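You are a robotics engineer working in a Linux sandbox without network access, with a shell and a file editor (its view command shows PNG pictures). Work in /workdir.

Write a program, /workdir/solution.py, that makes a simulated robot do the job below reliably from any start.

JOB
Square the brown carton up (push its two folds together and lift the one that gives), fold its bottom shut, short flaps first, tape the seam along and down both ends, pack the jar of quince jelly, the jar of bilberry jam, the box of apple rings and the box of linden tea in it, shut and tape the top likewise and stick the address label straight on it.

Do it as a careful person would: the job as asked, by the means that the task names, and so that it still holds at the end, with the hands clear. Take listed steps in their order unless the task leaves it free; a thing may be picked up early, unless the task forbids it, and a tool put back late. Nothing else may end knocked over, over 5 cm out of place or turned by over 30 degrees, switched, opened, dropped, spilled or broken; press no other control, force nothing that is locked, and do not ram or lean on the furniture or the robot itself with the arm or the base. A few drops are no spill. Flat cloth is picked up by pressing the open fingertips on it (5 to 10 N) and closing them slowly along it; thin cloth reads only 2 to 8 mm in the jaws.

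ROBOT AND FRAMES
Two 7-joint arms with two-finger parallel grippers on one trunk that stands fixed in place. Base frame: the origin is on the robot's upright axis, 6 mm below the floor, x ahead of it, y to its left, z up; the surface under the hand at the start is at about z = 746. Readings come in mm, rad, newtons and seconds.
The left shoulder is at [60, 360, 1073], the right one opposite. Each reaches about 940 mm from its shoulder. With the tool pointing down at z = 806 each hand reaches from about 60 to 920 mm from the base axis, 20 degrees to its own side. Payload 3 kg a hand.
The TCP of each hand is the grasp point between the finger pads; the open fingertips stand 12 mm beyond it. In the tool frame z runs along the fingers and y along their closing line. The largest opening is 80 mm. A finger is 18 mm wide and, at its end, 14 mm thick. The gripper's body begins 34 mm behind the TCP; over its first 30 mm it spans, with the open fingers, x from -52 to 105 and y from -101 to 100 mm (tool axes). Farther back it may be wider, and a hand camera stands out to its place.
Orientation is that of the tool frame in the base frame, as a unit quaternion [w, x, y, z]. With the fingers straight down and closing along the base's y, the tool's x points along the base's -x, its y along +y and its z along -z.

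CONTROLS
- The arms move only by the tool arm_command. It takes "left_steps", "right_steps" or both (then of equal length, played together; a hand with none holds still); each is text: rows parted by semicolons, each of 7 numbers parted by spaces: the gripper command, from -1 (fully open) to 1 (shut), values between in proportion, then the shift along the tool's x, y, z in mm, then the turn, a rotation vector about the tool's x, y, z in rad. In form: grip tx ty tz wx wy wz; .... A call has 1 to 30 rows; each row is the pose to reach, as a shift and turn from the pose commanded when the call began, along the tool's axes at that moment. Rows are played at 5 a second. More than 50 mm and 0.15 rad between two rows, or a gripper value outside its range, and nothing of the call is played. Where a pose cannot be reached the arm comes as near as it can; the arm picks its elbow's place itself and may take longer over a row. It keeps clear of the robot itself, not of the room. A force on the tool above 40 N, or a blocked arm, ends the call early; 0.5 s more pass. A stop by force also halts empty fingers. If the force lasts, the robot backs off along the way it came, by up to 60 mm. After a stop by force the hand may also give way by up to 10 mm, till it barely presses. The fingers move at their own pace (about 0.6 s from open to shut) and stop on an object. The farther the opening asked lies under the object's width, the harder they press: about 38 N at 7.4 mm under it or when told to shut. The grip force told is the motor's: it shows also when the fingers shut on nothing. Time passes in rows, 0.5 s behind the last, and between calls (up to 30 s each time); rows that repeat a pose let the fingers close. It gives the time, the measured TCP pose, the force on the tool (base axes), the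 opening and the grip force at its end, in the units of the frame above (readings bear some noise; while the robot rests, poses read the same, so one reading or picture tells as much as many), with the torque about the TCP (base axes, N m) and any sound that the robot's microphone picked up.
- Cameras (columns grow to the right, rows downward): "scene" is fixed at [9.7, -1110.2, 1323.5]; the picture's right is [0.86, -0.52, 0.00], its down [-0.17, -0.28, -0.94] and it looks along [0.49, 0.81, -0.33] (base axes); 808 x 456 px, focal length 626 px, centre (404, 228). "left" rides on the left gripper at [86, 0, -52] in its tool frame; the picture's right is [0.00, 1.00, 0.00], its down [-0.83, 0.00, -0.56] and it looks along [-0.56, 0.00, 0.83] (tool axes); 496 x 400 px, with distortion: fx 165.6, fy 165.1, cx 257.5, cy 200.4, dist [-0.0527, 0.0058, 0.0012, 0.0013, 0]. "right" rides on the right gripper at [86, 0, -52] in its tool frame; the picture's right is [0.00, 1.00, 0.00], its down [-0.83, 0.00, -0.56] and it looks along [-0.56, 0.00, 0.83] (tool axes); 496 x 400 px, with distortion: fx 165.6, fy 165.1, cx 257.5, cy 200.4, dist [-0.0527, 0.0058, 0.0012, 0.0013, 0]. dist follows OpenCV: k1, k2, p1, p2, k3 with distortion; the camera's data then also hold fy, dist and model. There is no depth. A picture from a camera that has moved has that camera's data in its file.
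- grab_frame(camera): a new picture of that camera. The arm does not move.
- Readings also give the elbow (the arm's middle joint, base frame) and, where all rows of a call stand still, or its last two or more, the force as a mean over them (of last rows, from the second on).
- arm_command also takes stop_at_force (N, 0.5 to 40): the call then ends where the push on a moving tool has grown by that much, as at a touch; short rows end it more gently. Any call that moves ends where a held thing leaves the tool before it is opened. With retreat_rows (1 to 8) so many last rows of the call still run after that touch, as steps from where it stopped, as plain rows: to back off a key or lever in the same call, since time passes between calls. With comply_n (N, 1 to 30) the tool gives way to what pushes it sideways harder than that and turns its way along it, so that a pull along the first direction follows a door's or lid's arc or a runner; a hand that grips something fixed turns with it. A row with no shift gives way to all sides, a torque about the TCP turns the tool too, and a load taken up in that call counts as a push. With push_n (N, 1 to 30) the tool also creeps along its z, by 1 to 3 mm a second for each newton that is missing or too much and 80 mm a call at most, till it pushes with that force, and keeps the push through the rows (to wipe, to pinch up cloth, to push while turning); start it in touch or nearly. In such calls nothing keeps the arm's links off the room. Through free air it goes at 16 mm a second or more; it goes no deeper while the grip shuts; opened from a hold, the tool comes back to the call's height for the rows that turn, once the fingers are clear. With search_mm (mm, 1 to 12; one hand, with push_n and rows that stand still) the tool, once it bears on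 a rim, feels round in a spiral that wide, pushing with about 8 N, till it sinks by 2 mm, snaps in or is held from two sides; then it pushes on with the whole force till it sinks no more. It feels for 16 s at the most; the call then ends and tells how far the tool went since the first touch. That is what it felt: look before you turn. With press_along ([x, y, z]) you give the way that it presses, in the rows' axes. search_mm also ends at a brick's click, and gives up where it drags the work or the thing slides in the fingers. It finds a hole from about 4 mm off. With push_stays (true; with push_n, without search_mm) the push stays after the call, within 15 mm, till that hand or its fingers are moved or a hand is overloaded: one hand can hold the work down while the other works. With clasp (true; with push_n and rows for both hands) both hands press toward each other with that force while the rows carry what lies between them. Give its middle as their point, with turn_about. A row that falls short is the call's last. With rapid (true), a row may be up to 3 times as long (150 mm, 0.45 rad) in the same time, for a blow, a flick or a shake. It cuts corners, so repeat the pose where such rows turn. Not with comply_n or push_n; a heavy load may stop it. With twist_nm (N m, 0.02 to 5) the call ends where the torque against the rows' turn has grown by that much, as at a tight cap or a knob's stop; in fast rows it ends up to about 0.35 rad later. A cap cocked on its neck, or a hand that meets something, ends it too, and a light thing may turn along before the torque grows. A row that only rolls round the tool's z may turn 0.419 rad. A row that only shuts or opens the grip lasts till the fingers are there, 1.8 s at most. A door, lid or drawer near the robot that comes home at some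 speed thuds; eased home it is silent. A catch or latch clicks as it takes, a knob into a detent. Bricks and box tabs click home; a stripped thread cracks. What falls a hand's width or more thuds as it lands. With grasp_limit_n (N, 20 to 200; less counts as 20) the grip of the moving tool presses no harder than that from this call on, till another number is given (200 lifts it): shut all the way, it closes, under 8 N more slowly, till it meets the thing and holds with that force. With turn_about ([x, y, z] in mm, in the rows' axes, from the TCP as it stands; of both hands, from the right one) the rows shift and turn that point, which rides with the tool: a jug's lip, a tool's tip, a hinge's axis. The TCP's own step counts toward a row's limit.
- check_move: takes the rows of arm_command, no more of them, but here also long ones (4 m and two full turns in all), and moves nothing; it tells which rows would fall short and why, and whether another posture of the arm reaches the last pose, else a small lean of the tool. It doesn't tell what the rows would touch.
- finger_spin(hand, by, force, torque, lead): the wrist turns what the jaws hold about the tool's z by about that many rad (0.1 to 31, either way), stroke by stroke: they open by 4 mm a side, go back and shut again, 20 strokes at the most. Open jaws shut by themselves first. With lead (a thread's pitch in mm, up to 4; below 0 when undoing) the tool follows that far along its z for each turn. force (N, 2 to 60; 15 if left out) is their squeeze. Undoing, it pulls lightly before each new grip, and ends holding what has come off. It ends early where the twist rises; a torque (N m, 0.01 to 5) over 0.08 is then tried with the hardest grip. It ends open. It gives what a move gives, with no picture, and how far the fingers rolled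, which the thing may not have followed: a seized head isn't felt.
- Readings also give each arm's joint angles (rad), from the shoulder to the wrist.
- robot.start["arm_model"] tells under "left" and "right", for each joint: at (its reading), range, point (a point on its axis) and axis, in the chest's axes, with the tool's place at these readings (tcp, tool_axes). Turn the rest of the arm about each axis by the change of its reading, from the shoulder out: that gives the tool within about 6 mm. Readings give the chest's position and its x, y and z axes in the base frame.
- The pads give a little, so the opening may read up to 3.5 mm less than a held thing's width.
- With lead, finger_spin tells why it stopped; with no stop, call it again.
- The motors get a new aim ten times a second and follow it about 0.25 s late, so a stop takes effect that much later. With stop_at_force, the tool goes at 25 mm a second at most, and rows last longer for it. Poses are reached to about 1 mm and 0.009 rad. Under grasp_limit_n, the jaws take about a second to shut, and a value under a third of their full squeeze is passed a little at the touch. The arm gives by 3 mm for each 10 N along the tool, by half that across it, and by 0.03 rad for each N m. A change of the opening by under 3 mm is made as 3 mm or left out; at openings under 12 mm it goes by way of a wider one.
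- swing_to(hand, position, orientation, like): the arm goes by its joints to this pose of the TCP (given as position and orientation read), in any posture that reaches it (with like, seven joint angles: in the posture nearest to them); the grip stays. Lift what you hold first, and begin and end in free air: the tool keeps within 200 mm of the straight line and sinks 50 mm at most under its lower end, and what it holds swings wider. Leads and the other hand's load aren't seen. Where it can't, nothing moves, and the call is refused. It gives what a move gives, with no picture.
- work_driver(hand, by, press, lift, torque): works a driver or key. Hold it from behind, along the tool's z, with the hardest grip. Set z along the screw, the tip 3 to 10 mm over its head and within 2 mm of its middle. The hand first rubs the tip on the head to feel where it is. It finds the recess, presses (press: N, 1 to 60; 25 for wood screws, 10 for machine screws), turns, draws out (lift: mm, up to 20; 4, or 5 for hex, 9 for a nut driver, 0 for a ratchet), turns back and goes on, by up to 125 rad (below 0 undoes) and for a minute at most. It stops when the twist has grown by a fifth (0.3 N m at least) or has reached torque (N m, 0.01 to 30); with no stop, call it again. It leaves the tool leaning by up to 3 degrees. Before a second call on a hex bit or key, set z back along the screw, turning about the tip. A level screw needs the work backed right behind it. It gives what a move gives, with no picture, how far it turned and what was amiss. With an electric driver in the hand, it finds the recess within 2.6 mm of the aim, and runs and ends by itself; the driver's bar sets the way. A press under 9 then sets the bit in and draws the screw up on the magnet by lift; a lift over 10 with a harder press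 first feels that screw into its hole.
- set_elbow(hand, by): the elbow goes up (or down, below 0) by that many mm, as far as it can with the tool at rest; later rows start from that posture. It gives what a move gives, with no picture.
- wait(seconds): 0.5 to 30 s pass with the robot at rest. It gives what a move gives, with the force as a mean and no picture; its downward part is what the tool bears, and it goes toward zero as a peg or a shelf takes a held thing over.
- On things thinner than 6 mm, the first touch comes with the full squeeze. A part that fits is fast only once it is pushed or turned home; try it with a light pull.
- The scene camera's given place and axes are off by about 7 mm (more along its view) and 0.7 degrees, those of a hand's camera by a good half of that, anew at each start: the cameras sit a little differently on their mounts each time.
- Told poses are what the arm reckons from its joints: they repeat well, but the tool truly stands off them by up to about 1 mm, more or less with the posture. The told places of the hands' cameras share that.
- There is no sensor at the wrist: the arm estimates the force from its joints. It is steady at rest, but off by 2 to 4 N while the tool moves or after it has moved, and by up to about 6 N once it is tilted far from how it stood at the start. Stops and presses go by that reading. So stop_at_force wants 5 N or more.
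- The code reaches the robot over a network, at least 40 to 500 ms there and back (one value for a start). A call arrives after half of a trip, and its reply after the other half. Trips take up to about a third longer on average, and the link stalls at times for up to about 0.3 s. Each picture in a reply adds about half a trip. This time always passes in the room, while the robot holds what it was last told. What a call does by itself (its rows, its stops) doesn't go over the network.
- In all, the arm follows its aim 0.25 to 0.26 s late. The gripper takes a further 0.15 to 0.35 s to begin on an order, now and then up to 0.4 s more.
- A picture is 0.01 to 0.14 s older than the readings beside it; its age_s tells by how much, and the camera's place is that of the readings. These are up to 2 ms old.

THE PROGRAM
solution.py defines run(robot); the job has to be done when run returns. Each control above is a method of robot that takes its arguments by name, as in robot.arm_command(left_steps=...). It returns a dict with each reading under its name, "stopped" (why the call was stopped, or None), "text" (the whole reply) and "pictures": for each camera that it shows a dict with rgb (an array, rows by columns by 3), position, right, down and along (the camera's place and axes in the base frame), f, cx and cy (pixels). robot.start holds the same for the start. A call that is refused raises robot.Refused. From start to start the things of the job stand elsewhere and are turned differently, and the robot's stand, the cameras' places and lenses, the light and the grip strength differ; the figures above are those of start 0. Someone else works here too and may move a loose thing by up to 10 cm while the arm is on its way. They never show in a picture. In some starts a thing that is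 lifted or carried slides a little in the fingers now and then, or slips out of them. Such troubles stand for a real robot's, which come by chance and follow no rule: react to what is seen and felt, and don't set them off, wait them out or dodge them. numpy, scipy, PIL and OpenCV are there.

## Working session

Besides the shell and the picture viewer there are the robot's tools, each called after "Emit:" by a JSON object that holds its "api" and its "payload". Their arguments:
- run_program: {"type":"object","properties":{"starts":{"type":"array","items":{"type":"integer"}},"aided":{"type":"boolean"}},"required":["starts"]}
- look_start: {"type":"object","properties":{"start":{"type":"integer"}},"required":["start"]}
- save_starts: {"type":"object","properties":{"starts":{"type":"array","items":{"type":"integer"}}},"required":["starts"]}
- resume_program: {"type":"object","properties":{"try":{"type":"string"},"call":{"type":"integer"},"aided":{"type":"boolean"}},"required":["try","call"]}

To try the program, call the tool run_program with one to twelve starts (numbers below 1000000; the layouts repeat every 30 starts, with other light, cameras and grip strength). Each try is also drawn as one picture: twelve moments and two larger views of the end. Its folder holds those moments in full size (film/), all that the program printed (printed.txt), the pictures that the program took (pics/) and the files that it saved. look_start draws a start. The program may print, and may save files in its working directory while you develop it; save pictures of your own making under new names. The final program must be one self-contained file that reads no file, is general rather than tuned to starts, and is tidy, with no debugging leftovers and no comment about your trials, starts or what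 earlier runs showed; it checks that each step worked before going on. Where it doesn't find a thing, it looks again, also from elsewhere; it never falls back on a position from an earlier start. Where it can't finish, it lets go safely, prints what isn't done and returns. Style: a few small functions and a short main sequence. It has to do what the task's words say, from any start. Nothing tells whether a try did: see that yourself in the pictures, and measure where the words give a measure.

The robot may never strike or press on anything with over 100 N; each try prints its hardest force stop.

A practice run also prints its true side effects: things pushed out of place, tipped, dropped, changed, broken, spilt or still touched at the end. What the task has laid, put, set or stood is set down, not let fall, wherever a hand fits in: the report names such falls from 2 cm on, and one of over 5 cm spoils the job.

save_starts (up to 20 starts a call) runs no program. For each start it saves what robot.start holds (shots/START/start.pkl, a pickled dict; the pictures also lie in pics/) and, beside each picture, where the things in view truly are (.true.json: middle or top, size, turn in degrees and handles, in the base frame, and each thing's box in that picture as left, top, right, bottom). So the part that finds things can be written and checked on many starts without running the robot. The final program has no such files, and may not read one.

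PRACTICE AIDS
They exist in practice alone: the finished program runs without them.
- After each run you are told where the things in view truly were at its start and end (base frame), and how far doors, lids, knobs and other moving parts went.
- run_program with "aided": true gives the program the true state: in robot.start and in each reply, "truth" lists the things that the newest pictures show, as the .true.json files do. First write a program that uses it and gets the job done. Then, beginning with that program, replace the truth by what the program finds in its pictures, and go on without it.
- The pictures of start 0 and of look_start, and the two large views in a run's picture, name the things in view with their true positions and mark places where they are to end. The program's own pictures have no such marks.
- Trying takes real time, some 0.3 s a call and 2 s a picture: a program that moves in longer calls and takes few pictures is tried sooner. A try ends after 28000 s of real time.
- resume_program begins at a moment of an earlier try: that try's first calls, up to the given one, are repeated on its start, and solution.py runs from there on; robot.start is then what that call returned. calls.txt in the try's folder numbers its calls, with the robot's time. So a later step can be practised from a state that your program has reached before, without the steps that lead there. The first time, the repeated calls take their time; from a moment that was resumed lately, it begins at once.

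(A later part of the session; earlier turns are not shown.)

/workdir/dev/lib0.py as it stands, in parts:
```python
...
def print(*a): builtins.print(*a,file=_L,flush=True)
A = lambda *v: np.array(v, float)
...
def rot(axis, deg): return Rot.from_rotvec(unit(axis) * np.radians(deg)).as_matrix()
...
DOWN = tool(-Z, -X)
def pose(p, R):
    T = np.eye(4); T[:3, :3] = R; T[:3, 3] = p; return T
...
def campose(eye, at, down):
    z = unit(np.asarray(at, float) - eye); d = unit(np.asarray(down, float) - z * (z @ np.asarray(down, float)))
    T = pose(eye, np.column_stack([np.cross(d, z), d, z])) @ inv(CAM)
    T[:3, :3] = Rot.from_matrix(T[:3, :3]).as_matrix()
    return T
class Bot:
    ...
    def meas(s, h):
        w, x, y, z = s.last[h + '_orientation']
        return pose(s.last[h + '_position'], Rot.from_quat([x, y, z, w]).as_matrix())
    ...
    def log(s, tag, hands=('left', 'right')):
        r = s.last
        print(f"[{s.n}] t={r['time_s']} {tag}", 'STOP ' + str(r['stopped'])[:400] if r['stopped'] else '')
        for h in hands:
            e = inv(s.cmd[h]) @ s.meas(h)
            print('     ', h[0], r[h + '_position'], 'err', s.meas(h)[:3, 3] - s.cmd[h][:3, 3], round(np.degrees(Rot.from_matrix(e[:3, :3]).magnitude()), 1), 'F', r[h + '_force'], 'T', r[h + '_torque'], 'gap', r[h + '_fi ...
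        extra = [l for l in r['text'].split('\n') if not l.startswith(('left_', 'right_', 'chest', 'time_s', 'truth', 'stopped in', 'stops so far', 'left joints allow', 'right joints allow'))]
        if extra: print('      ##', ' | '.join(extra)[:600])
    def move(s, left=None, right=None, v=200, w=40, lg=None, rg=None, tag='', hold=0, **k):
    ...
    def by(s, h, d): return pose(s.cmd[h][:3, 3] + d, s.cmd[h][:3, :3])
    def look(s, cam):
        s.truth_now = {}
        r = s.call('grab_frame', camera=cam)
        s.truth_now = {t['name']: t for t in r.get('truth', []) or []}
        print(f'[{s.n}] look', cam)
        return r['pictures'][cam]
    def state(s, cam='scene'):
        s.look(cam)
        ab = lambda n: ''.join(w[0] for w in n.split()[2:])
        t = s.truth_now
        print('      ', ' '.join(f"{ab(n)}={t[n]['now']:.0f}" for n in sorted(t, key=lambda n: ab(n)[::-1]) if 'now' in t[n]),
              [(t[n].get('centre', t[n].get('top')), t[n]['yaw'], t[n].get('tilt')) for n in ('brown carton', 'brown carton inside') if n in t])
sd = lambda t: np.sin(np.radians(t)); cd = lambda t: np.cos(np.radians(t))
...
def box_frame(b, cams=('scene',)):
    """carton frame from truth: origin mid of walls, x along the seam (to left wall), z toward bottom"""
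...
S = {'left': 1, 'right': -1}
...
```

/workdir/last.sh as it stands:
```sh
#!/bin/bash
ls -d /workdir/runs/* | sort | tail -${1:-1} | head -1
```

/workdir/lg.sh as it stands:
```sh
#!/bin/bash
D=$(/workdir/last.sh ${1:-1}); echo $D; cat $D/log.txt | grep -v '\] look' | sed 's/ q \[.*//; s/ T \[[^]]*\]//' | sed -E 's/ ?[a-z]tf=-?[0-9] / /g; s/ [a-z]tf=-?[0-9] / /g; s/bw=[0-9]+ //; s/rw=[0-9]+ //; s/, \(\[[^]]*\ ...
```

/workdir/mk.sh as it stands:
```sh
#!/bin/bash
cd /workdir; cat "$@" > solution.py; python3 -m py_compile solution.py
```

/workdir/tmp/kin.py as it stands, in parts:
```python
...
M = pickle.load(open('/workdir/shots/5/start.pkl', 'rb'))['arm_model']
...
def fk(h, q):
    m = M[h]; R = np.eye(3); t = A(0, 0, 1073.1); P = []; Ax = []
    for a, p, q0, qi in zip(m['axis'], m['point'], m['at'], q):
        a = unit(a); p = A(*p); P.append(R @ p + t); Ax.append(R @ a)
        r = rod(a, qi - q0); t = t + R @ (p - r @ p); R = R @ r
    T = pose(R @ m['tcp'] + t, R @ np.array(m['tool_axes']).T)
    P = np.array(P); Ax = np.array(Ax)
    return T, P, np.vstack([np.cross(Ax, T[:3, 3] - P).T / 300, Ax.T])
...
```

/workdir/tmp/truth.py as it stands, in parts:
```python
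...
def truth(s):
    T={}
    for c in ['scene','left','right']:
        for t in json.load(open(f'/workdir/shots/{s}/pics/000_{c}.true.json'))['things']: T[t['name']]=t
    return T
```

View /workdir/runs/031_start5/film.png

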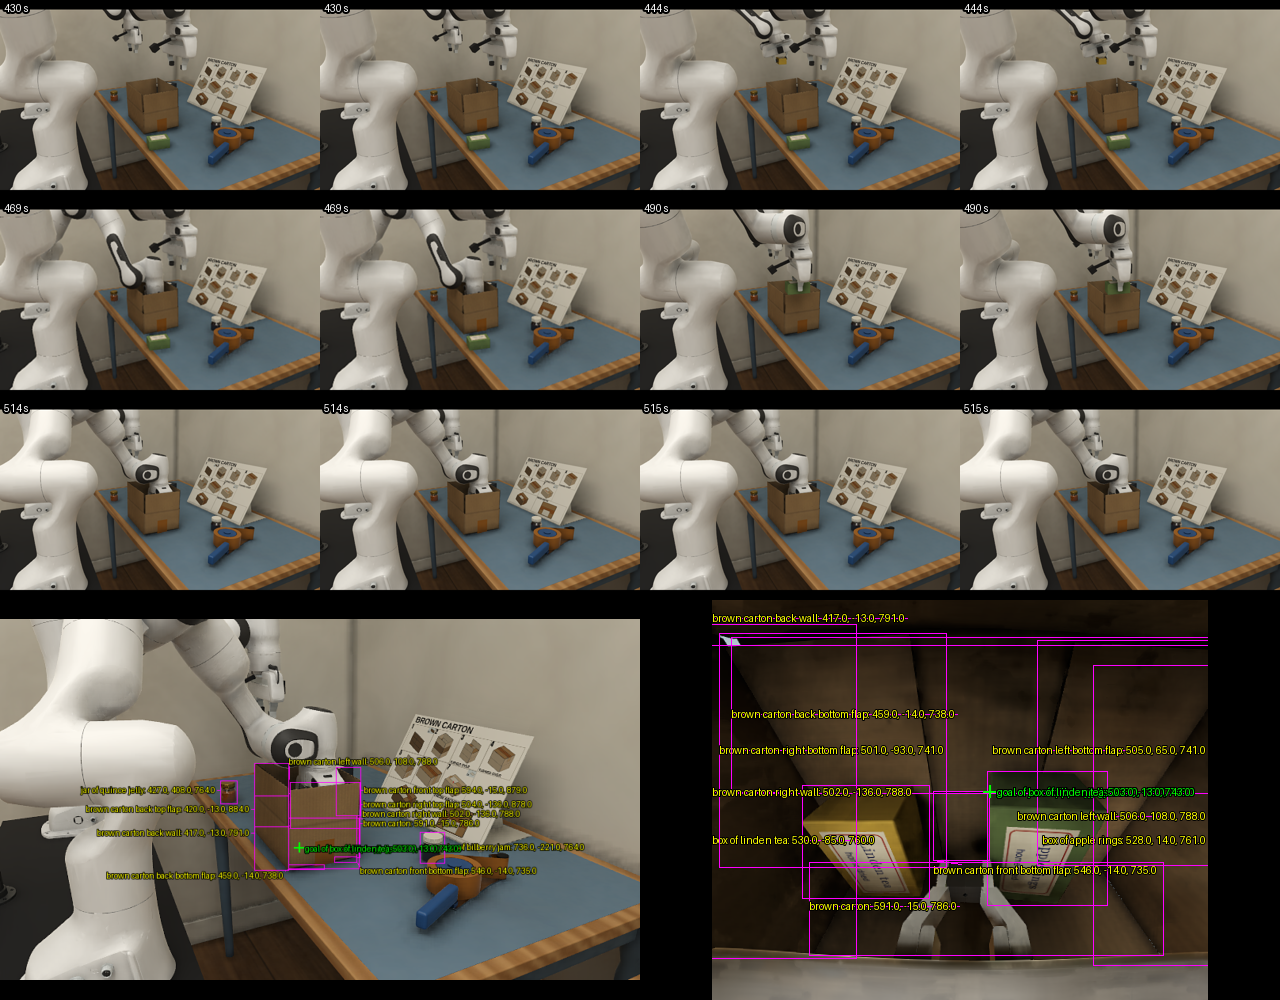

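```bash
cd /workdir/tmp && cat > k2.py <<'E'
from kin import *
for h in ('left','right'):
    print(h, {k:v for k,v in M[h].items()})
for h,q in (('left',[0.69, 0.63, -0.05, 2.05, 0.04, 0.43, 0.59]),('left',[0.5, 0.65, 0.17, 2.06, 0.21, 0.29, 0.41]),('right',[1.18, 0.72, -0.52, 2.0, 1.04, 0.59, -0.1])):
    T,P,J=fk(h,q); print(T[:3,3]); print(np.c_[P,J[3:].T])
E
python3 k2.py
```

```text
left {'at': [0.02915, -0.31032, 0.0185, 2.44573, 0.00785, 1.00618, 0.04346], 'range': [[-2.86234, 2.86234], [-1.72788, 1.72788], [-2.86234, 2.86234], [0.10472, 3.03687], [-2.86234, 2.86234], [-0.57596, 3.12414], [-3.64774, 2.07694]], 'point': [[60.0, 360.0, 0.0], [60.0, 360.0, 0.0], [-36.5, 362.8, 300.9], [42.0, 359.0, 326.1], [410.2, 342.6, 190.3], [410.2, 342.6, 190.3], [498.1, 338.7, 83.3]], 'axis': [[0.0, 0.0, -1.0], [0.0291, 0.9996, 0.0], [0.3053, -0.0089, -0.9522], [0.0467, 0.9989, 0.0056], [-0.844, 0.0364, 0.535], [0.0425, 0.9991, -0.001], [0.0, 0.001, 1.0]], 'slides': [False, False, False, False, False, False, False], 'tcp': [498.1, 338.6, -16.7], 'tool_axes': [[-1.0, -0.001, 0.0], [-0.001, 1.0, -0.001], [0.0, -0.001, -1.0]]}
right {'at': [0.53843, -0.24976, 0.17139, 2.38395, 0.04939, 1.00426, 0.67736], 'range': [[-2.86234, 2.86234], [-1.72788, 1.72788], [-2.86234, 2.86234], [0.10472, 3.03687], [-2.86234, 2.86234], [-0.57596, 3.12414], [-3.64774, 2.07694]], 'point': [[60.0, -360.0, 0.0], [60.0, -360.0, 0.0], [-7.0, -400.0, 306.2], [53.4, -347.6, 326.3], [337.6, -113.5, 189.8], [337.6, -113.5, 189.8], [406.2, -58.3, 82.8]], 'axis': [[0.0, 0.0, 1.0], [-0.5128, 0.8585, 0.0], [-0.2122, -0.1267, 0.969], [-0.6471, 0.7612, -0.0422], [0.6573, 0.5291, -0.5366], [-0.6273, 0.7788, -0.0005], [0.0004, -0.0002, -1.0]], 'slides': [False, False, False, False, False, False, False], 'tcp': [406.3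, -58.3, -17.2], 'tool_axes': [[-1.0, -0.0008, -0.0004], [-0.0008, 1.0, -0.0002], [0.0004, -0.0002, -1.0]]}
[537.04   8.63 769.13]
[[  60.    360.   1073.1     0.      0.     -1.  ]
 [  60.    360.   1073.1     0.64    0.77    0.  ]
 [ 203.56  241.52 1328.47   -0.45    0.37   -0.81]
 [ 257.56  202.31 1279.91    0.6     0.8     0.03]
 [ 458.24   61.32  973.1    -0.37    0.25    0.89]
 [ 458.24   61.32  973.1     0.58    0.82    0.01]
 [ 533.68    9.58  869.07   -0.03    0.01    1.  ]]
[535.97 -23.1  773.02]
[[  60.    360.   1073.1     0.      0.     -1.  ]
 [  60.    360.   1073.1     0.48    0.88    0.  ]
 [ 227.8   268.33 1324.7    -0.53    0.29   -0.8 ]
 [ 277.95  225.04 1275.47    0.59    0.8    -0.1 ]
 [ 450.29   58.14  964.46   -0.29    0.33    0.9 ]
 [ 450.29   58.14  964.46    0.42    0.89   -0.19]
 [ 533.11   -1.07  870.52   -0.03    0.22    0.98]]
[532.09  10.06 774.84]
[[  60.   -360.   1073.1     0.      0.      1.  ]
 [  60.   -360.   1073.1    -0.92    0.38    0.  ]
 [ 139.37 -167.29 1310.61    0.25    0.61    0.75]
 [ 197.78 -133.18 1263.46   -0.66    0.68   -0.33]
 [ 447.91  -26.12  980.31    0.54    0.12   -0.83]
 [ 447.91  -26.12  980.31    0.12    0.97    0.22]
 [ 533.62  -12.12  872.33   -0.02    0.22   -0.97]]
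```

```bash
cd /workdir && sed -i "s/'right joints allow'))\]/'right joints allow', 'hardest press'))]/" dev/lib0.py && cat > dev/e20.py <<'E'
def run(robot):
    b = Bot(robot); zt = 733
    up = lambda T, h: pose(T[:3, 3] + Z * h, T[:3, :3])
    def fr(cam):
        B = box_frame(b, ('scene',))
        R = np.column_stack([B[:3, 1], B[:3, 0], -B[:3, 2]])
        return pose(B[:3, 3] - R[:, 2] * 46.5, R)      # floor of short flaps
    def pick(h, name, grip, R):
        b.look(h); t = b.truth[name]
        T = pose([*t['centre'][:2], zt + grip], R)
        b.move(**{h: [up(T, 230), up(T, 60)], h[0] + 'g': 80}); b.move(**{h: T}, v=80)
        b.move(**{h[0] + 'g': 0}, hold=3, grasp_limit_n=20); return T
    def tell(h):
        b.state(h); print([(n.split()[2], t['centre'], t['yaw'], t['tilt']) for n, t in b.truth_now.items() if n[:3] in ('box', 'jar') and abs(t['centre'][1]) < 130])
    for h, name in (('left', 'jar of quince jelly'), ('right', 'jar of bilberry jam')):
        s = -S[h]; g = h[0] + 'g'
        T = pick(h, name, 57, rot(Z, {'left': 0, 'right': 100}[h]) @ DOWN); b.move(**{h: up(T, 230)}); C = fr(h)
        R = rot(X, 18 * s) @ rot(Y, -4) @ DOWN
        T = C @ pose([29, 31 * s, 57 * cd(18.4) + 26 * sd(18.4) - 1], R)
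        b.move(**{h: [up(T, 200)]}, hold=1); tell(h)
        b.move(**{h: [up(T, 100)]}, v=50); b.move(**{h: [up(T, 10)]}, v=50); b.move(**{h: T}, v=20, hold=1); tell(h)
        b.move(**{g: 80}, hold=2); tell(h)
        b.move(**{h: up(T, 200)}, v=120); tell(h)
        b.move(**{h: pose([510, S[h] * 300, zt + 300], DOWN)})
    T = pick('left', 'box of linden tea', 30, rot(Y, -13) @ rot(Z, -97) @ DOWN); b.move(left=[up(T, 10), b.by('left', A(-100, 0, 10)), b.by('left', A(-100, 0, 0))], v=80); b.move(lg=80, hold=1); b.move(left=b.by('left', A(0, 0, 230)))
    for h, name, hh, z0 in (('right', 'box of apple rings', 40, -4), ('left', 'box of linden tea', 36, 36)):
        g = h[0] + 'g'
        b.look(h); yaw = (b.truth[name]['yaw'] + 180 + 120 * S[h]) % 180 - 90 - 120 * S[h]
        T = pick(h, name, hh - 5, rot(Z, yaw) @ rot(Y, -8) @ DOWN); b.move(**{h: up(T, 230)}); C = fr(h)
        T = C @ pose([-33, 0, z0 + hh - 5], rot(Z, 180) @ rot(Y, -8) @ DOWN)
        b.move(**{h: [up(T, 215)]}, hold=1); tell(h)
        b.move(**{h: [up(T, 100)]}, v=50); b.move(**{h: [up(T, 10)]}, v=50); b.move(**{h: T}, v=20, hold=1)
        b.move(**{g: 66}, hold=2); b.move(**{h: up(T, 215)}, v=120); tell(h)
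        b.move(**{h: [pose([510, S[h] * 150, zt + 300], rot(Z, -S[h] * 90) @ DOWN), pose([510, S[h] * 300, zt + 300], DOWN)]})
    fr('left')
E
./mk.sh dev/lib0.py dev/e20.py
```

```text
(no output)
```

Emit:
{"api": "resume_program", "payload": {"try": "029_start5", "call": 221, "aided": true}}

```text
start 5: the program ran to its end; ended at 564 s after 66 calls; force stops 0; side effects: none; picture: runs/032_start5/film.png
truly, at the start (base frame, mm): jar of quince jelly middle [427.0, 408.0, 764.0], turned 179.0 degrees; brown carton inside top [511.0, 136.0, 822.0], turned -88.0 degrees; jar of bilberry jam middle [736.0, -221.0, 764.0], turned 68.0 degrees; box of apple rings middle [432.0, -239.0, 753.0], turned -98.0 degrees; box of linden tea middle [600.0, 367.0, 751.0], turned 173.0 degrees; address label middle [751.0, 377.0, 808.0], turned -59.0 degrees; brown carton back bottom flap middle [469.0, -35.0, 745.0], turned to 0.0 degrees (shut 90.0, open 0.0); brown carton right bottom flap middle [475.0, -70.0, 738.0], turned to -0.0 degrees (shut 90.0, open 0.0); brown carton back wall middle [563.0, -31.0, 745.0], turned to 178.0 degrees (shut 90.0, open 0.0); brown carton right wall middle [565.0, -67.0, 738.0], turned to 2.0 degrees (shut 90.0, open 0.0); brown carton left bottom flap middle [464.0, 170.0, 742.0], turned to 0.0 degrees (shut 90.0, open 0.0); brown carton left wall middle [554.0, 173.0, 742.0], turned to 2.0 degrees (shut 90.0, open 0.0); brown carton front bottom flap middle [462.0, 134.0, 735.0], turned to 0.0 degrees (shut 90.0, open 0.0); brown carton left top flap middle [644.0, 177.0, 742.0], turned to 0.0 degrees (shut 90.0, open 0.0); brown carton back top flap middle [657.0, -27.0, 745.0], turned to 0.0 degrees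 (shut 90.0, open 0.0); label feeder middle [773.0, 390.0, 771.0], turned -59.0 degrees
truly, at the end (base frame, mm): brown carton middle [596.0, -12.0, 786.0], turned -91.0 degrees; jar of bilberry jam middle [545.0, 42.0, 773.0], turned -22.0 degrees; box of apple rings middle [474.0, -11.0, 759.0], turned -91.0 degrees; box of linden tea middle [508.0, 241.0, 751.0], turned 146.0 degrees; address label middle [751.0, 377.0, 808.0], turned -59.0 degrees; brown carton left top flap middle [515.0, 112.0, 878.0], turned to -1.5 degrees (shut 90.0, open 0.0); brown carton right top flap middle [509.0, -132.0, 878.0], turned to -0.0 degrees (shut 90.0, open 0.0); brown carton left wall middle [512.0, 111.0, 788.0], turned to 89.4 degrees (shut 90.0, open 0.0); brown carton back top flap middle [424.0, -9.0, 884.0], turned to -1.4 degrees (shut 90.0, open 0.0); brown carton front top flap middle [599.0, -12.0, 879.0], turned to 0.0 degrees (shut 90.0, open 0.0); brown carton right wall middle [506.0, -132.0, 788.0], turned to 89.4 degrees (shut 90.0, open 0.0); brown carton left bottom flap middle [510.0, 68.0, 741.0], turned to 89.6 degrees (shut 90.0, open 0.0); brown carton back wall middle [423.0, -9.0, 791.0], turned to 90.6 degrees (shut 90.0, open 0.0); blue tape gun middle [661.0, -377.0, 762.0], turned 26.0 degrees; brown carton back bottom flap middle [464.0, -10.0, 738.0], turned to 88.6 degrees (shut 90.0, open 0.0); brown carton front bottom flap middle [552.0, -11.0, 735.0], turned to 88.3 degrees (shut 90.0, open 0.0)
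truly, parts that move: brown carton back bottom flap turns from 90 (shut) to 0 (open) degrees: 0 at the start, 0 to 88.6 on the way, 88.6 at the end; brown carton right bottom flap turns from 90 (shut) to 0 (open) degrees: -0 at the start, -0 to 89.7 on the way, 89.6 at the end; brown carton back wall turns from 90 (shut) to 0 (open) degrees: 178 at the start, 90.5 to 178 on the way, 90.6 at the end; brown carton right wall turns from 90 (shut) to 0 (open) degrees: 2 at the start, 2 to 89.5 on the way, 89.4 at the end; brown carton left bottom flap turns from 90 (shut) to 0 (open) degrees: 0 at the start, 0 to 89.6 on the way, 89.6 at the end; brown carton left wall turns from 90 (shut) to 0 (open) degrees: 2 at the start, 2 to 89.5 on the way, 89.4 at the end; brown carton front bottom flap turns from 90 (shut) to 0 (open) degrees: 0 at the start, 0 to 88.3 on the way, 88.3 at the end; brown carton left top flap turns from 90 (shut) to 0 (open) degrees: 0 at the start, -8.9 to 0 on the way, -1.5 at the end
```

```bash
cd /workdir && ./lg.sh | grep -v '^\[[0-9]*\] t=[0-9.]* $' | sed 's/.*lw=[0-9]*//; s/ err \[[^]]*\]//' | cut -c1-200; CROP=150,30,550,330 ./show.py -1 5 270 left:-11: right:-9:
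```

```text
/workdir/runs/032_start5
 l [426.8, 409.2, 850.3] 0.4 F [0.5, 1.1, 0.9] gap 79.6 0.0
 l [426.6, 409.2, 791.2] 0.5 F [0.3, 1.4, 1.6] gap 79.6 0.0
 l [426.5, 408.9, 790.1] 0.4 F [0.8, 1.6, 0.7] gap 43.3 19.5
 l [425.9, 408.2, 1019.9] 0.4 F [-0.1, 1.9, -3] gap 43.3 20.3
 [([595, -3, 791], -91, 92)]
box [507.7 -1.8 788.1] [[0.021, 1, -0.001], [0.999, -0.021, 0.026], [0.026, -0.001, -1]] 5 1.8
 l [536.1, -33.2, 1002.3] 0.4 F [-1.1, 0.8, -1.3] gap 43.3 20.4
 [([595, -3, 791], -91, 92)]
[('quince', [539, -41, 978], 179, 19)]
 l [536, -32.8, 902.4] 0.5 F [0.9, 0.4, -1.6] gap 43.3 20.4
 l [535.6, -32.2, 812] 0.5 F [1.1, 0.8, -1.7] gap 43.3 20.0
 l [536.2, -32.5, 802.1] 0.5 F [0.8, 2.3, -1.3] gap 43.3 20.8
 [([595, -3, 790], -91, 91)]
[('quince', [539, -41, 778], 179, 19)]
 l [536.1, -32.5, 802.1] 0.5 F [1.2, 1.8, 0.4] gap 80.0 0.1
 [([595, -3, 790], -91, 91)]
[('quince', [541, -33, 774], 177, 18)]
 l [535.8, -32.6, 1002.8] 0.5 F [1.4, 2.1, 1.3] gap 80.0 0.2
 [([596, -3, 786], -91, 88)]
[('quince', [541, -33, 772], 177, 17)]
 l [509.5, 300.9, 1032.7] 0.2 F [1.1, 1.8, 0.7] gap 80.0 0.0
 r [736.7, -220.9, 850.6] 0.4 F [0.7, 3.5, -0.3] gap 80.0 0.1
 r [736.8, -220.3, 790.2] 0.4 F [0.3, 2, 0.5] gap 80.0 0.2
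 r [736.6, -220.5, 790.4] 0.4 F [-0.3, 2, 0.6] gap 43.3 20.1
 r [735.8, -220.6, 1020.2] 0.3 F [0.6, 2.8, -4.7] gap 43.3 19.8
 [([596, -3, 786], -91, 88)]
box [509.5 -1.2 788.1] [[0.02, 1, 0.001], [0.999, -0.02, -0.027], [-0.027, 0.001, -1]] 5 2.2
 r [538.3, 29.1, 1001.9] 0.6 F [-1.6, 0.9, -3.1] gap 43.3 20.1
 [([596, -3, 786], -91, 88)]
[('quince', [541, -33, 772], 177, 17), ('bilberry', [540, 37, 977], -32, 18)]
 r [539.4, 29.2, 901.9] 0.3 F [2.1, 0.9, -1.7] gap 43.3 19.5
 r [539, 29.4, 812.5] 0.2 F [2.1, 2.8, 1.1] gap 43.3 20.2
 r [539.5, 30.4, 805.4] 0.5 F [-0.3, 5.3, 4.5] gap 43.3 20.3
 [([596, -3, 786], -91, 88)]
[('quince', [541, -34, 772], 177, 17), ('bilberry', [541, 38, 781], -33, 18)]
 r [540.4, 32.8, 812.1] 1.0 F [0.8, 5.9, 11.2] gap 78.8 0.0
 [([597, -13, 786], -91, 88)]
[('quince', [542, -45, 773], 177, 13), ('bilberry', [546, 41, 773], -22, 2)]
 r [538.3, 28.8, 1002] 0.3 F [2.1, 1.3, -0.5] gap 80.0 0.1
 [([596, -12, 786], -91, 88)]
[('quince', [542, -42, 772], 177, 17), ('bilberry', [545, 42, 773], -22, 2)]
 r [510.2, -300.9, 1032.4] 0.3 F [2.1, 3.1, -0.1] gap 80.0 0.0
 l [599.6, 368.2, 822.7] 0.4 F [1.1, 3.1, -1] gap 80.0 0.2
 l [599.8, 368.5, 763.5] 0.4 F [0.8, 0.4, -0.5] gap 80.0 0.0
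 l [599.4, 369.1, 762.8] 0.4 F [0.6, 0.5, -0.9] gap 49.9 19.5
 l [499, 367.9, 763.1] 0.4 F [-0.2, 1.4, -1.4] gap 49.9 19.0
 l [498.9, 368, 763.2] 0.4 F [-0.6, 1.7, -1.3] gap 80.0 0.1
 l [499.3, 367.4, 993.4] 0.5 F [1.1, 1.6, -1.4] gap 80.0 0.0
 r [431.3, -244.5, 827.4] 0.4 F [1.2, 3.8, -2.1] gap 80.0 0.1
 r [432, -244.3, 767] 0.4 F [1.4, 3, -0.6] gap 80.0 0.0
 r [432, -244.5, 767.3] 0.3 F [1.3, 2.7, -0.9] gap 51.1 17.6
 r [430.4, -245, 997.6] 0.3 F [1.3, 2.1, -1.1] gap 51.1 17.5
 [([596, -12, 786], -91, 88)]
box [509. -10.8 788. ] [[0.022, 1, -0.001], [0.999, -0.022, -0.034], [-0.034, -0, -0.999]] 6 2.3
 r [474.8, -10.5, 988.4] 0.3 F [3.3, 1.9, -1.3] gap 51.1 17.7
 [([596, -12, 786], -91, 88)]
[('quince', [542, -42, 772], 177, 17), ('bilberry', [545, 42, 773], -22, 2), ('apple', [473, -10, 974], -91, 2)]
 r [474.8, -10.2, 873.6] 0.3 F [-0.3, 3.2, -0.3] gap 51.1 17.6
 r [475.2, -10.2, 783.3] 0.3 F [0.7, 3.9, -0.6] gap 51.1 17.5
 r [475.2, -10.6, 773.8] 0.2 F [0.9, 2, 1.5] gap 51.1 17.6
 r [475.2, -10.6, 773.7] 0.2 F [0.9, 2.6, 0.9] gap 65.9 0.1
 r [474.6, -11.3, 989.2] 0.1 F [2.4, 2.9, -1.2] gap 65.9 0.0
 [([596, -12, 786], -91, 88)]
[('quince', [542, -42, 772], 177, 17), ('bilberry', [545, 42, 773], -22, 2), ('apple', [474, -11, 759], -91, 3)]
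 r [510.4, -299.8, 1032.6] 0.3 F [2.1, 3.4, 0.3] gap 65.9 0.1
 l [499.5, 367.9, 824.4] 0.3 F [-0.1, 0.7, 1] gap 80.0 0.0
 l [499.5, 368.3, 763.7] 0.4 F [0.9, 2.3, -0.4] gap 80.0 0.0
 l [499.5, 368.6, 764.2] 0.3 F [1, 2, -0.7] gap 46.8 18.1
 l [499.8, 367.4, 994.6] 0.3 F [0.4, 1.4, -0.3] gap 46.0 18.8
 [([596, -12, 786], -91, 88)]
box [509.5 -10.8 788.1] [[0.023, 1, -0.001], [0.999, -0.023, -0.03], [-0.03, -0, -1]] 5 2.1
[65] t=563.4 STOP stopped in row 5 (left hand): the held thing left the tool; the commanded pose is now the measured one
 l [490.5, 209.9, 1006.4] 49.1 F [0.9, 0.5, -0.3] gap 26.5 0.1
 ## heard: thud
 [([596, -12, 786], -91, 88)]
```

View /workdir/tmp/m.png

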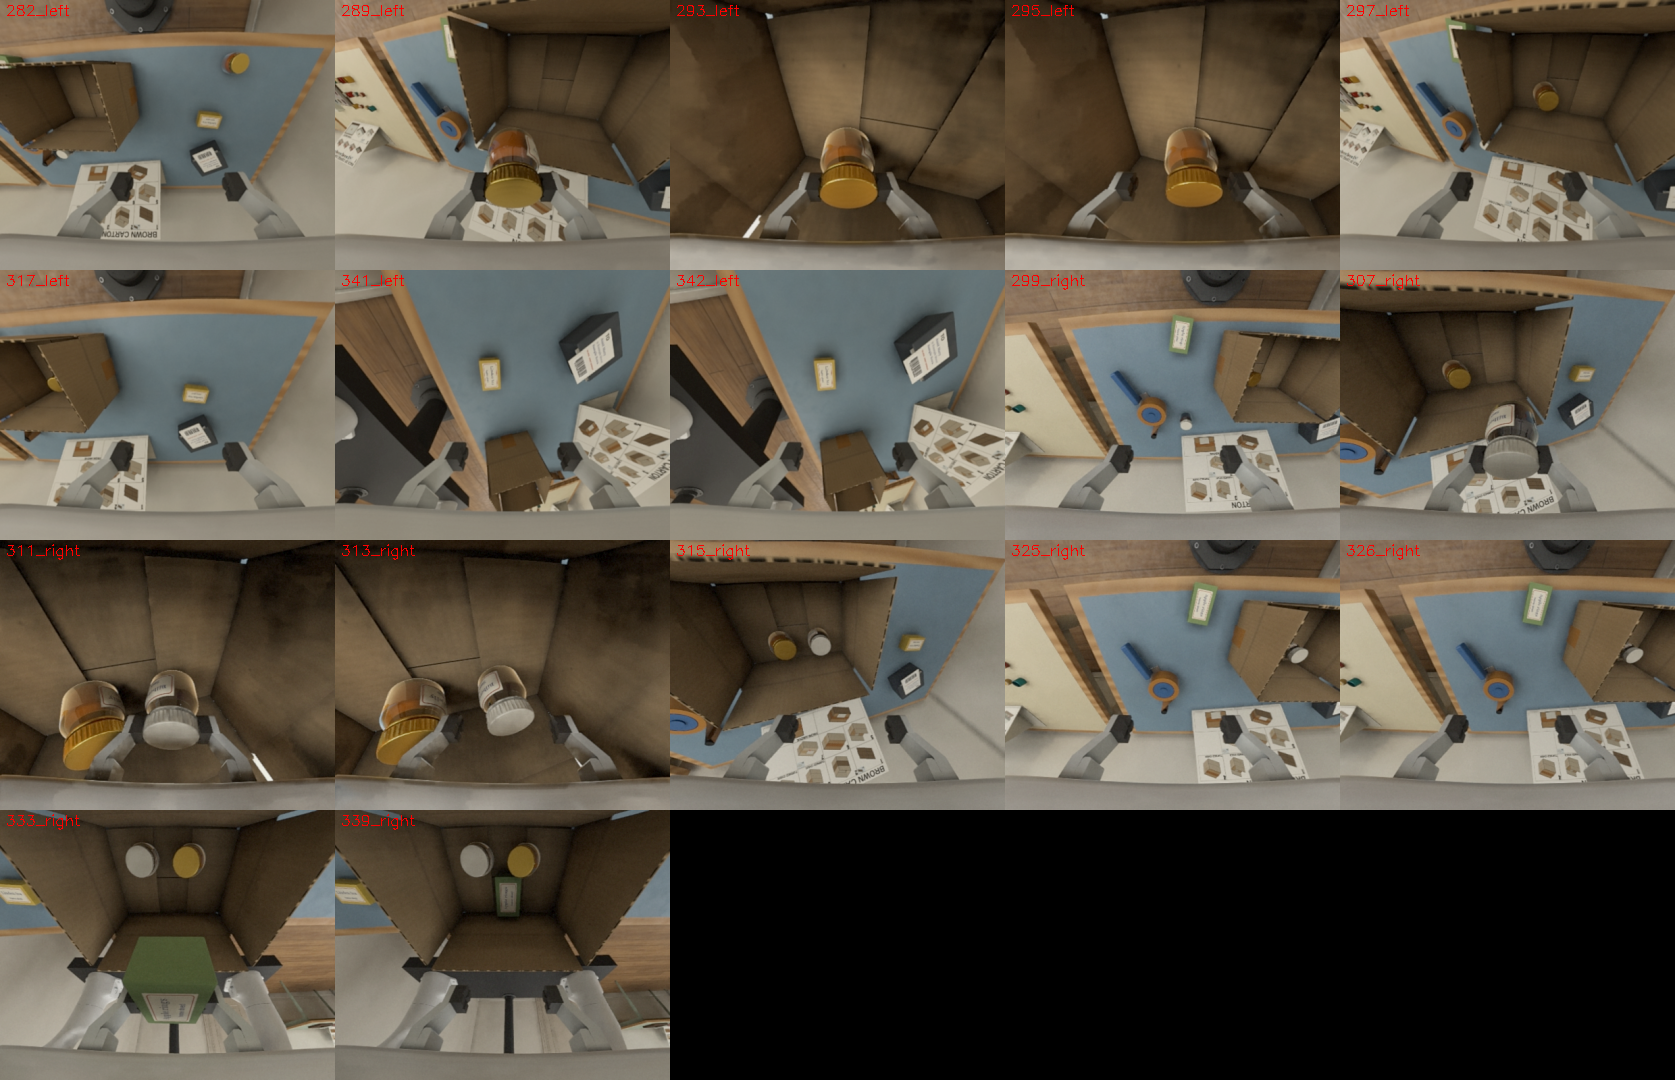

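```bash
cd /workdir && tail -8 runs/032_start5/calls.txt | cut -c1-150; cat > dev/e21.py <<'E'
def run(robot):
    b = Bot(robot); zt = 733
    def tell(h):
        b.look(h); t = b.truth_now.get('box of linden tea'); print(t and (A(*t['centre']) - b.meas(h)[:3, 3], t['yaw'], t['tilt']))
    tell('left')
    for i in range(4):
        b.move(left=b.by('left', A(0, 0, 55)), hold=1); tell('left')
    for i in range(3):
        b.move(left=b.by('left', A(0, -50, 0)), hold=1); tell('left')
E
./mk.sh dev/lib0.py dev/e21.py
```

```text
280 550.5 s grab_frame
281 553.2 s arm_command
282 554.9 s arm_command
283 558.1 s arm_command
284 560.7 s arm_command
285 561.1 s grab_frame
286 563.4 s arm_command
287 563.8 s grab_frame
```

Emit:
{"api": "resume_program", "payload": {"try": "032_start5", "call": 283, "aided": true}}

```text
start 5: the program ran to its end; ended at 565 s after 7 calls; force stops 0; side effects: none; picture: runs/033_start5/film.png
truly, at the start (base frame, mm): jar of quince jelly middle [427.0, 408.0, 764.0], turned 179.0 degrees; brown carton inside top [511.0, 136.0, 822.0], turned -88.0 degrees; jar of bilberry jam middle [736.0, -221.0, 764.0], turned 68.0 degrees; box of apple rings middle [432.0, -239.0, 753.0], turned -98.0 degrees; box of linden tea middle [600.0, 367.0, 751.0], turned 173.0 degrees; address label middle [751.0, 377.0, 808.0], turned -59.0 degrees; brown carton back bottom flap middle [469.0, -35.0, 745.0], turned to 0.0 degrees (shut 90.0, open 0.0); brown carton right bottom flap middle [475.0, -70.0, 738.0], turned to -0.0 degrees (shut 90.0, open 0.0); brown carton back wall middle [563.0, -31.0, 745.0], turned to 178.0 degrees (shut 90.0, open 0.0); brown carton right wall middle [565.0, -67.0, 738.0], turned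 to 2.0 degrees (shut 90.0, open 0.0); brown carton left bottom flap middle [464.0, 170.0, 742.0], turned to 0.0 degrees (shut 90.0, open 0.0); brown carton left wall middle [554.0, 173.0, 742.0], turned to 2.0 degrees (shut 90.0, open 0.0); brown carton front bottom flap middle [462.0, 134.0, 735.0], turned to 0.0 degrees (shut 90.0, open 0.0); brown carton left top flap middle [644.0, 177.0, 742.0], turned to 0.0 degrees (shut 90.0, open 0.0); brown carton back top flap middle [657.0, -27.0, 745.0], turned to 0.0 degrees (shut 90.0, open 0.0); label feeder middle [773.0, 390.0, 771.0], turned -59.0 degrees
truly, at the end (base frame, mm): brown carton middle [596.0, -12.0, 786.0], turned -91.0 degrees; jar of bilberry jam middle [545.0, 42.0, 773.0], turned -22.0 degrees; box of apple rings middle [474.0, -11.0, 759.0], turned -91.0 degrees; box of linden tea middle [496.0, 364.0, 751.0], turned 179.0 degrees; address label middle [751.0, 377.0, 808.0], turned -59.0 degrees; brown carton right top flap middle [509.0, -132.0, 878.0], turned to -0.0 degrees (shut 90.0, open 0.0); brown carton left top flap middle [515.0, 112.0, 878.0], turned to -1.5 degrees (shut 90.0, open 0.0); brown carton left wall middle [512.0, 111.0, 788.0], turned to 89.4 degrees (shut 90.0, open 0.0); brown carton right wall middle [506.0, -132.0, 788.0], turned to 89.4 degrees (shut 90.0, open 0.0); label feeder middle [773.0, 390.0, 771.0], turned -59.0 degrees; blue tape gun middle [661.0, -377.0, 762.0], turned 26.0 degrees; brown carton back top flap middle [424.0, -9.0, 884.0], turned to -1.4 degrees (shut 90.0, open 0.0); brown carton front top flap middle [599.0, -12.0, 879.0], turned to 0.0 degrees (shut 90.0, open 0.0); brown carton left bottom flap middle [510.0, 68.0, 741.0], turned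 to 89.6 degrees (shut 90.0, open 0.0); brown carton right bottom flap middle [506.0, -89.0, 741.0], turned to 89.6 degrees (shut 90.0, open 0.0); brown carton back wall middle [423.0, -9.0, 791.0], turned to 90.6 degrees (shut 90.0, open 0.0)
truly, parts that move: brown carton back bottom flap turns from 90 (shut) to 0 (open) degrees: 0 at the start, 0 to 88.6 on the way, 88.6 at the end; brown carton right bottom flap turns from 90 (shut) to 0 (open) degrees: -0 at the start, -0 to 89.7 on the way, 89.6 at the end; brown carton back wall turns from 90 (shut) to 0 (open) degrees: 178 at the start, 90.5 to 178 on the way, 90.6 at the end; brown carton right wall turns from 90 (shut) to 0 (open) degrees: 2 at the start, 2 to 89.5 on the way, 89.4 at the end; brown carton left bottom flap turns from 90 (shut) to 0 (open) degrees: 0 at the start, 0 to 89.6 on the way, 89.6 at the end; brown carton left wall turns from 90 (shut) to 0 (open) degrees: 2 at the start, 2 to 89.5 on the way, 89.4 at the end; brown carton front bottom flap turns from 90 (shut) to 0 (open) degrees: 0 at the start, 0 to 88.3 on the way, 88.3 at the end; brown carton left top flap turns from 90 (shut) to 0 (open) degrees: 0 at the start, -8.9 to 0 on the way, -1.5 at the end
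```

```bash
cd /workdir && ./lg.sh | sed 's/.*lw=[0-9]*//; s/ err \[[^]]*\]//' | cut -c1-200; ALL=1 CROP=130,150,390,370 ./show.py -1 4 270 left:-8:
```

```text
/workdir/runs/033_start5
(array([ -0.4, -1.6, -13.1]), 173, 0)
[2] t=560.1 
 l [499.2, 368.5, 819.1] 0.2 F [0.8, 0.8, -1] gap 47.2 18.8
(array([ -0.2, -1.5, -13.1]), 173, 0)
[4] t=562.1 
 l [498.8, 368.3, 874] 0.1 F [-0.3, 1.5, -0.7] gap 47.2 19.4
(array([ 0.2, -2.3, -13. ]), 173, 0)
[6] t=564.0 STOP stopped in row 3 (left hand): the held thing left the tool; the commanded pose is now the measured one
 l [498.4, 368.5, 929.7] 0.3 F [0.2, 0.1, -1.3] gap 37.4 0.0
 ## heard: thud
 [([596, -12, 786], -91, 88)]
```

View /workdir/tmp/m.png

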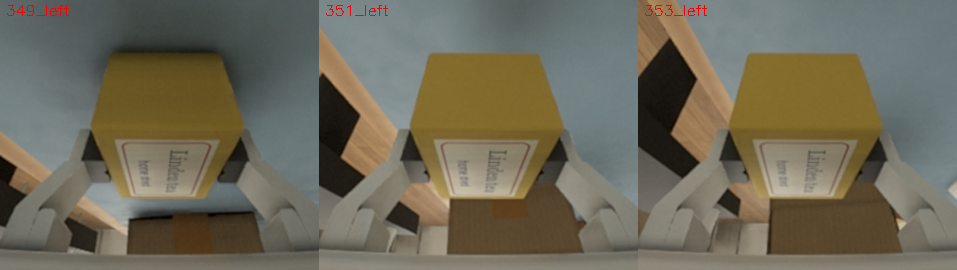

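```bash
cd /workdir && cat tmp/truth.py; cat > dev/e22.py <<'E'
def run(robot):
    b = Bot(robot); out = []
    def down(s, x, y, z, yaw, lean=0):
        R = rot(Z, -s * yaw)
        return campose(A(x, s * y, z), A(x, s * y, z) + R @ A(sd(lean), 0, -cd(lean)), R @ X)
    for v in ((500, 190, 1150, 0, 25), (400, 200, 1150, 0, -10), (500, 450, 1150, 0, 15), (560, 420, 1150, 90, 10), (640, 330, 1150, 170, 15), (600, 230, 1150, 90, 30)):
        b.move(**{h: down(s, *v) for h, s in S.items()}, v=240)
        for h in S: b.look(h)
    json.dump(b.truth, open('truth.json', 'w'))
E
./mk.sh dev/lib0.py dev/e22.py
```

```text
import json,pickle,numpy as np
def truth(s):
    T={}
    for c in ['scene','left','right']:
        for t in json.load(open(f'/workdir/shots/{s}/pics/000_{c}.true.json'))['things']: T[t['name']]=t
    return T
```

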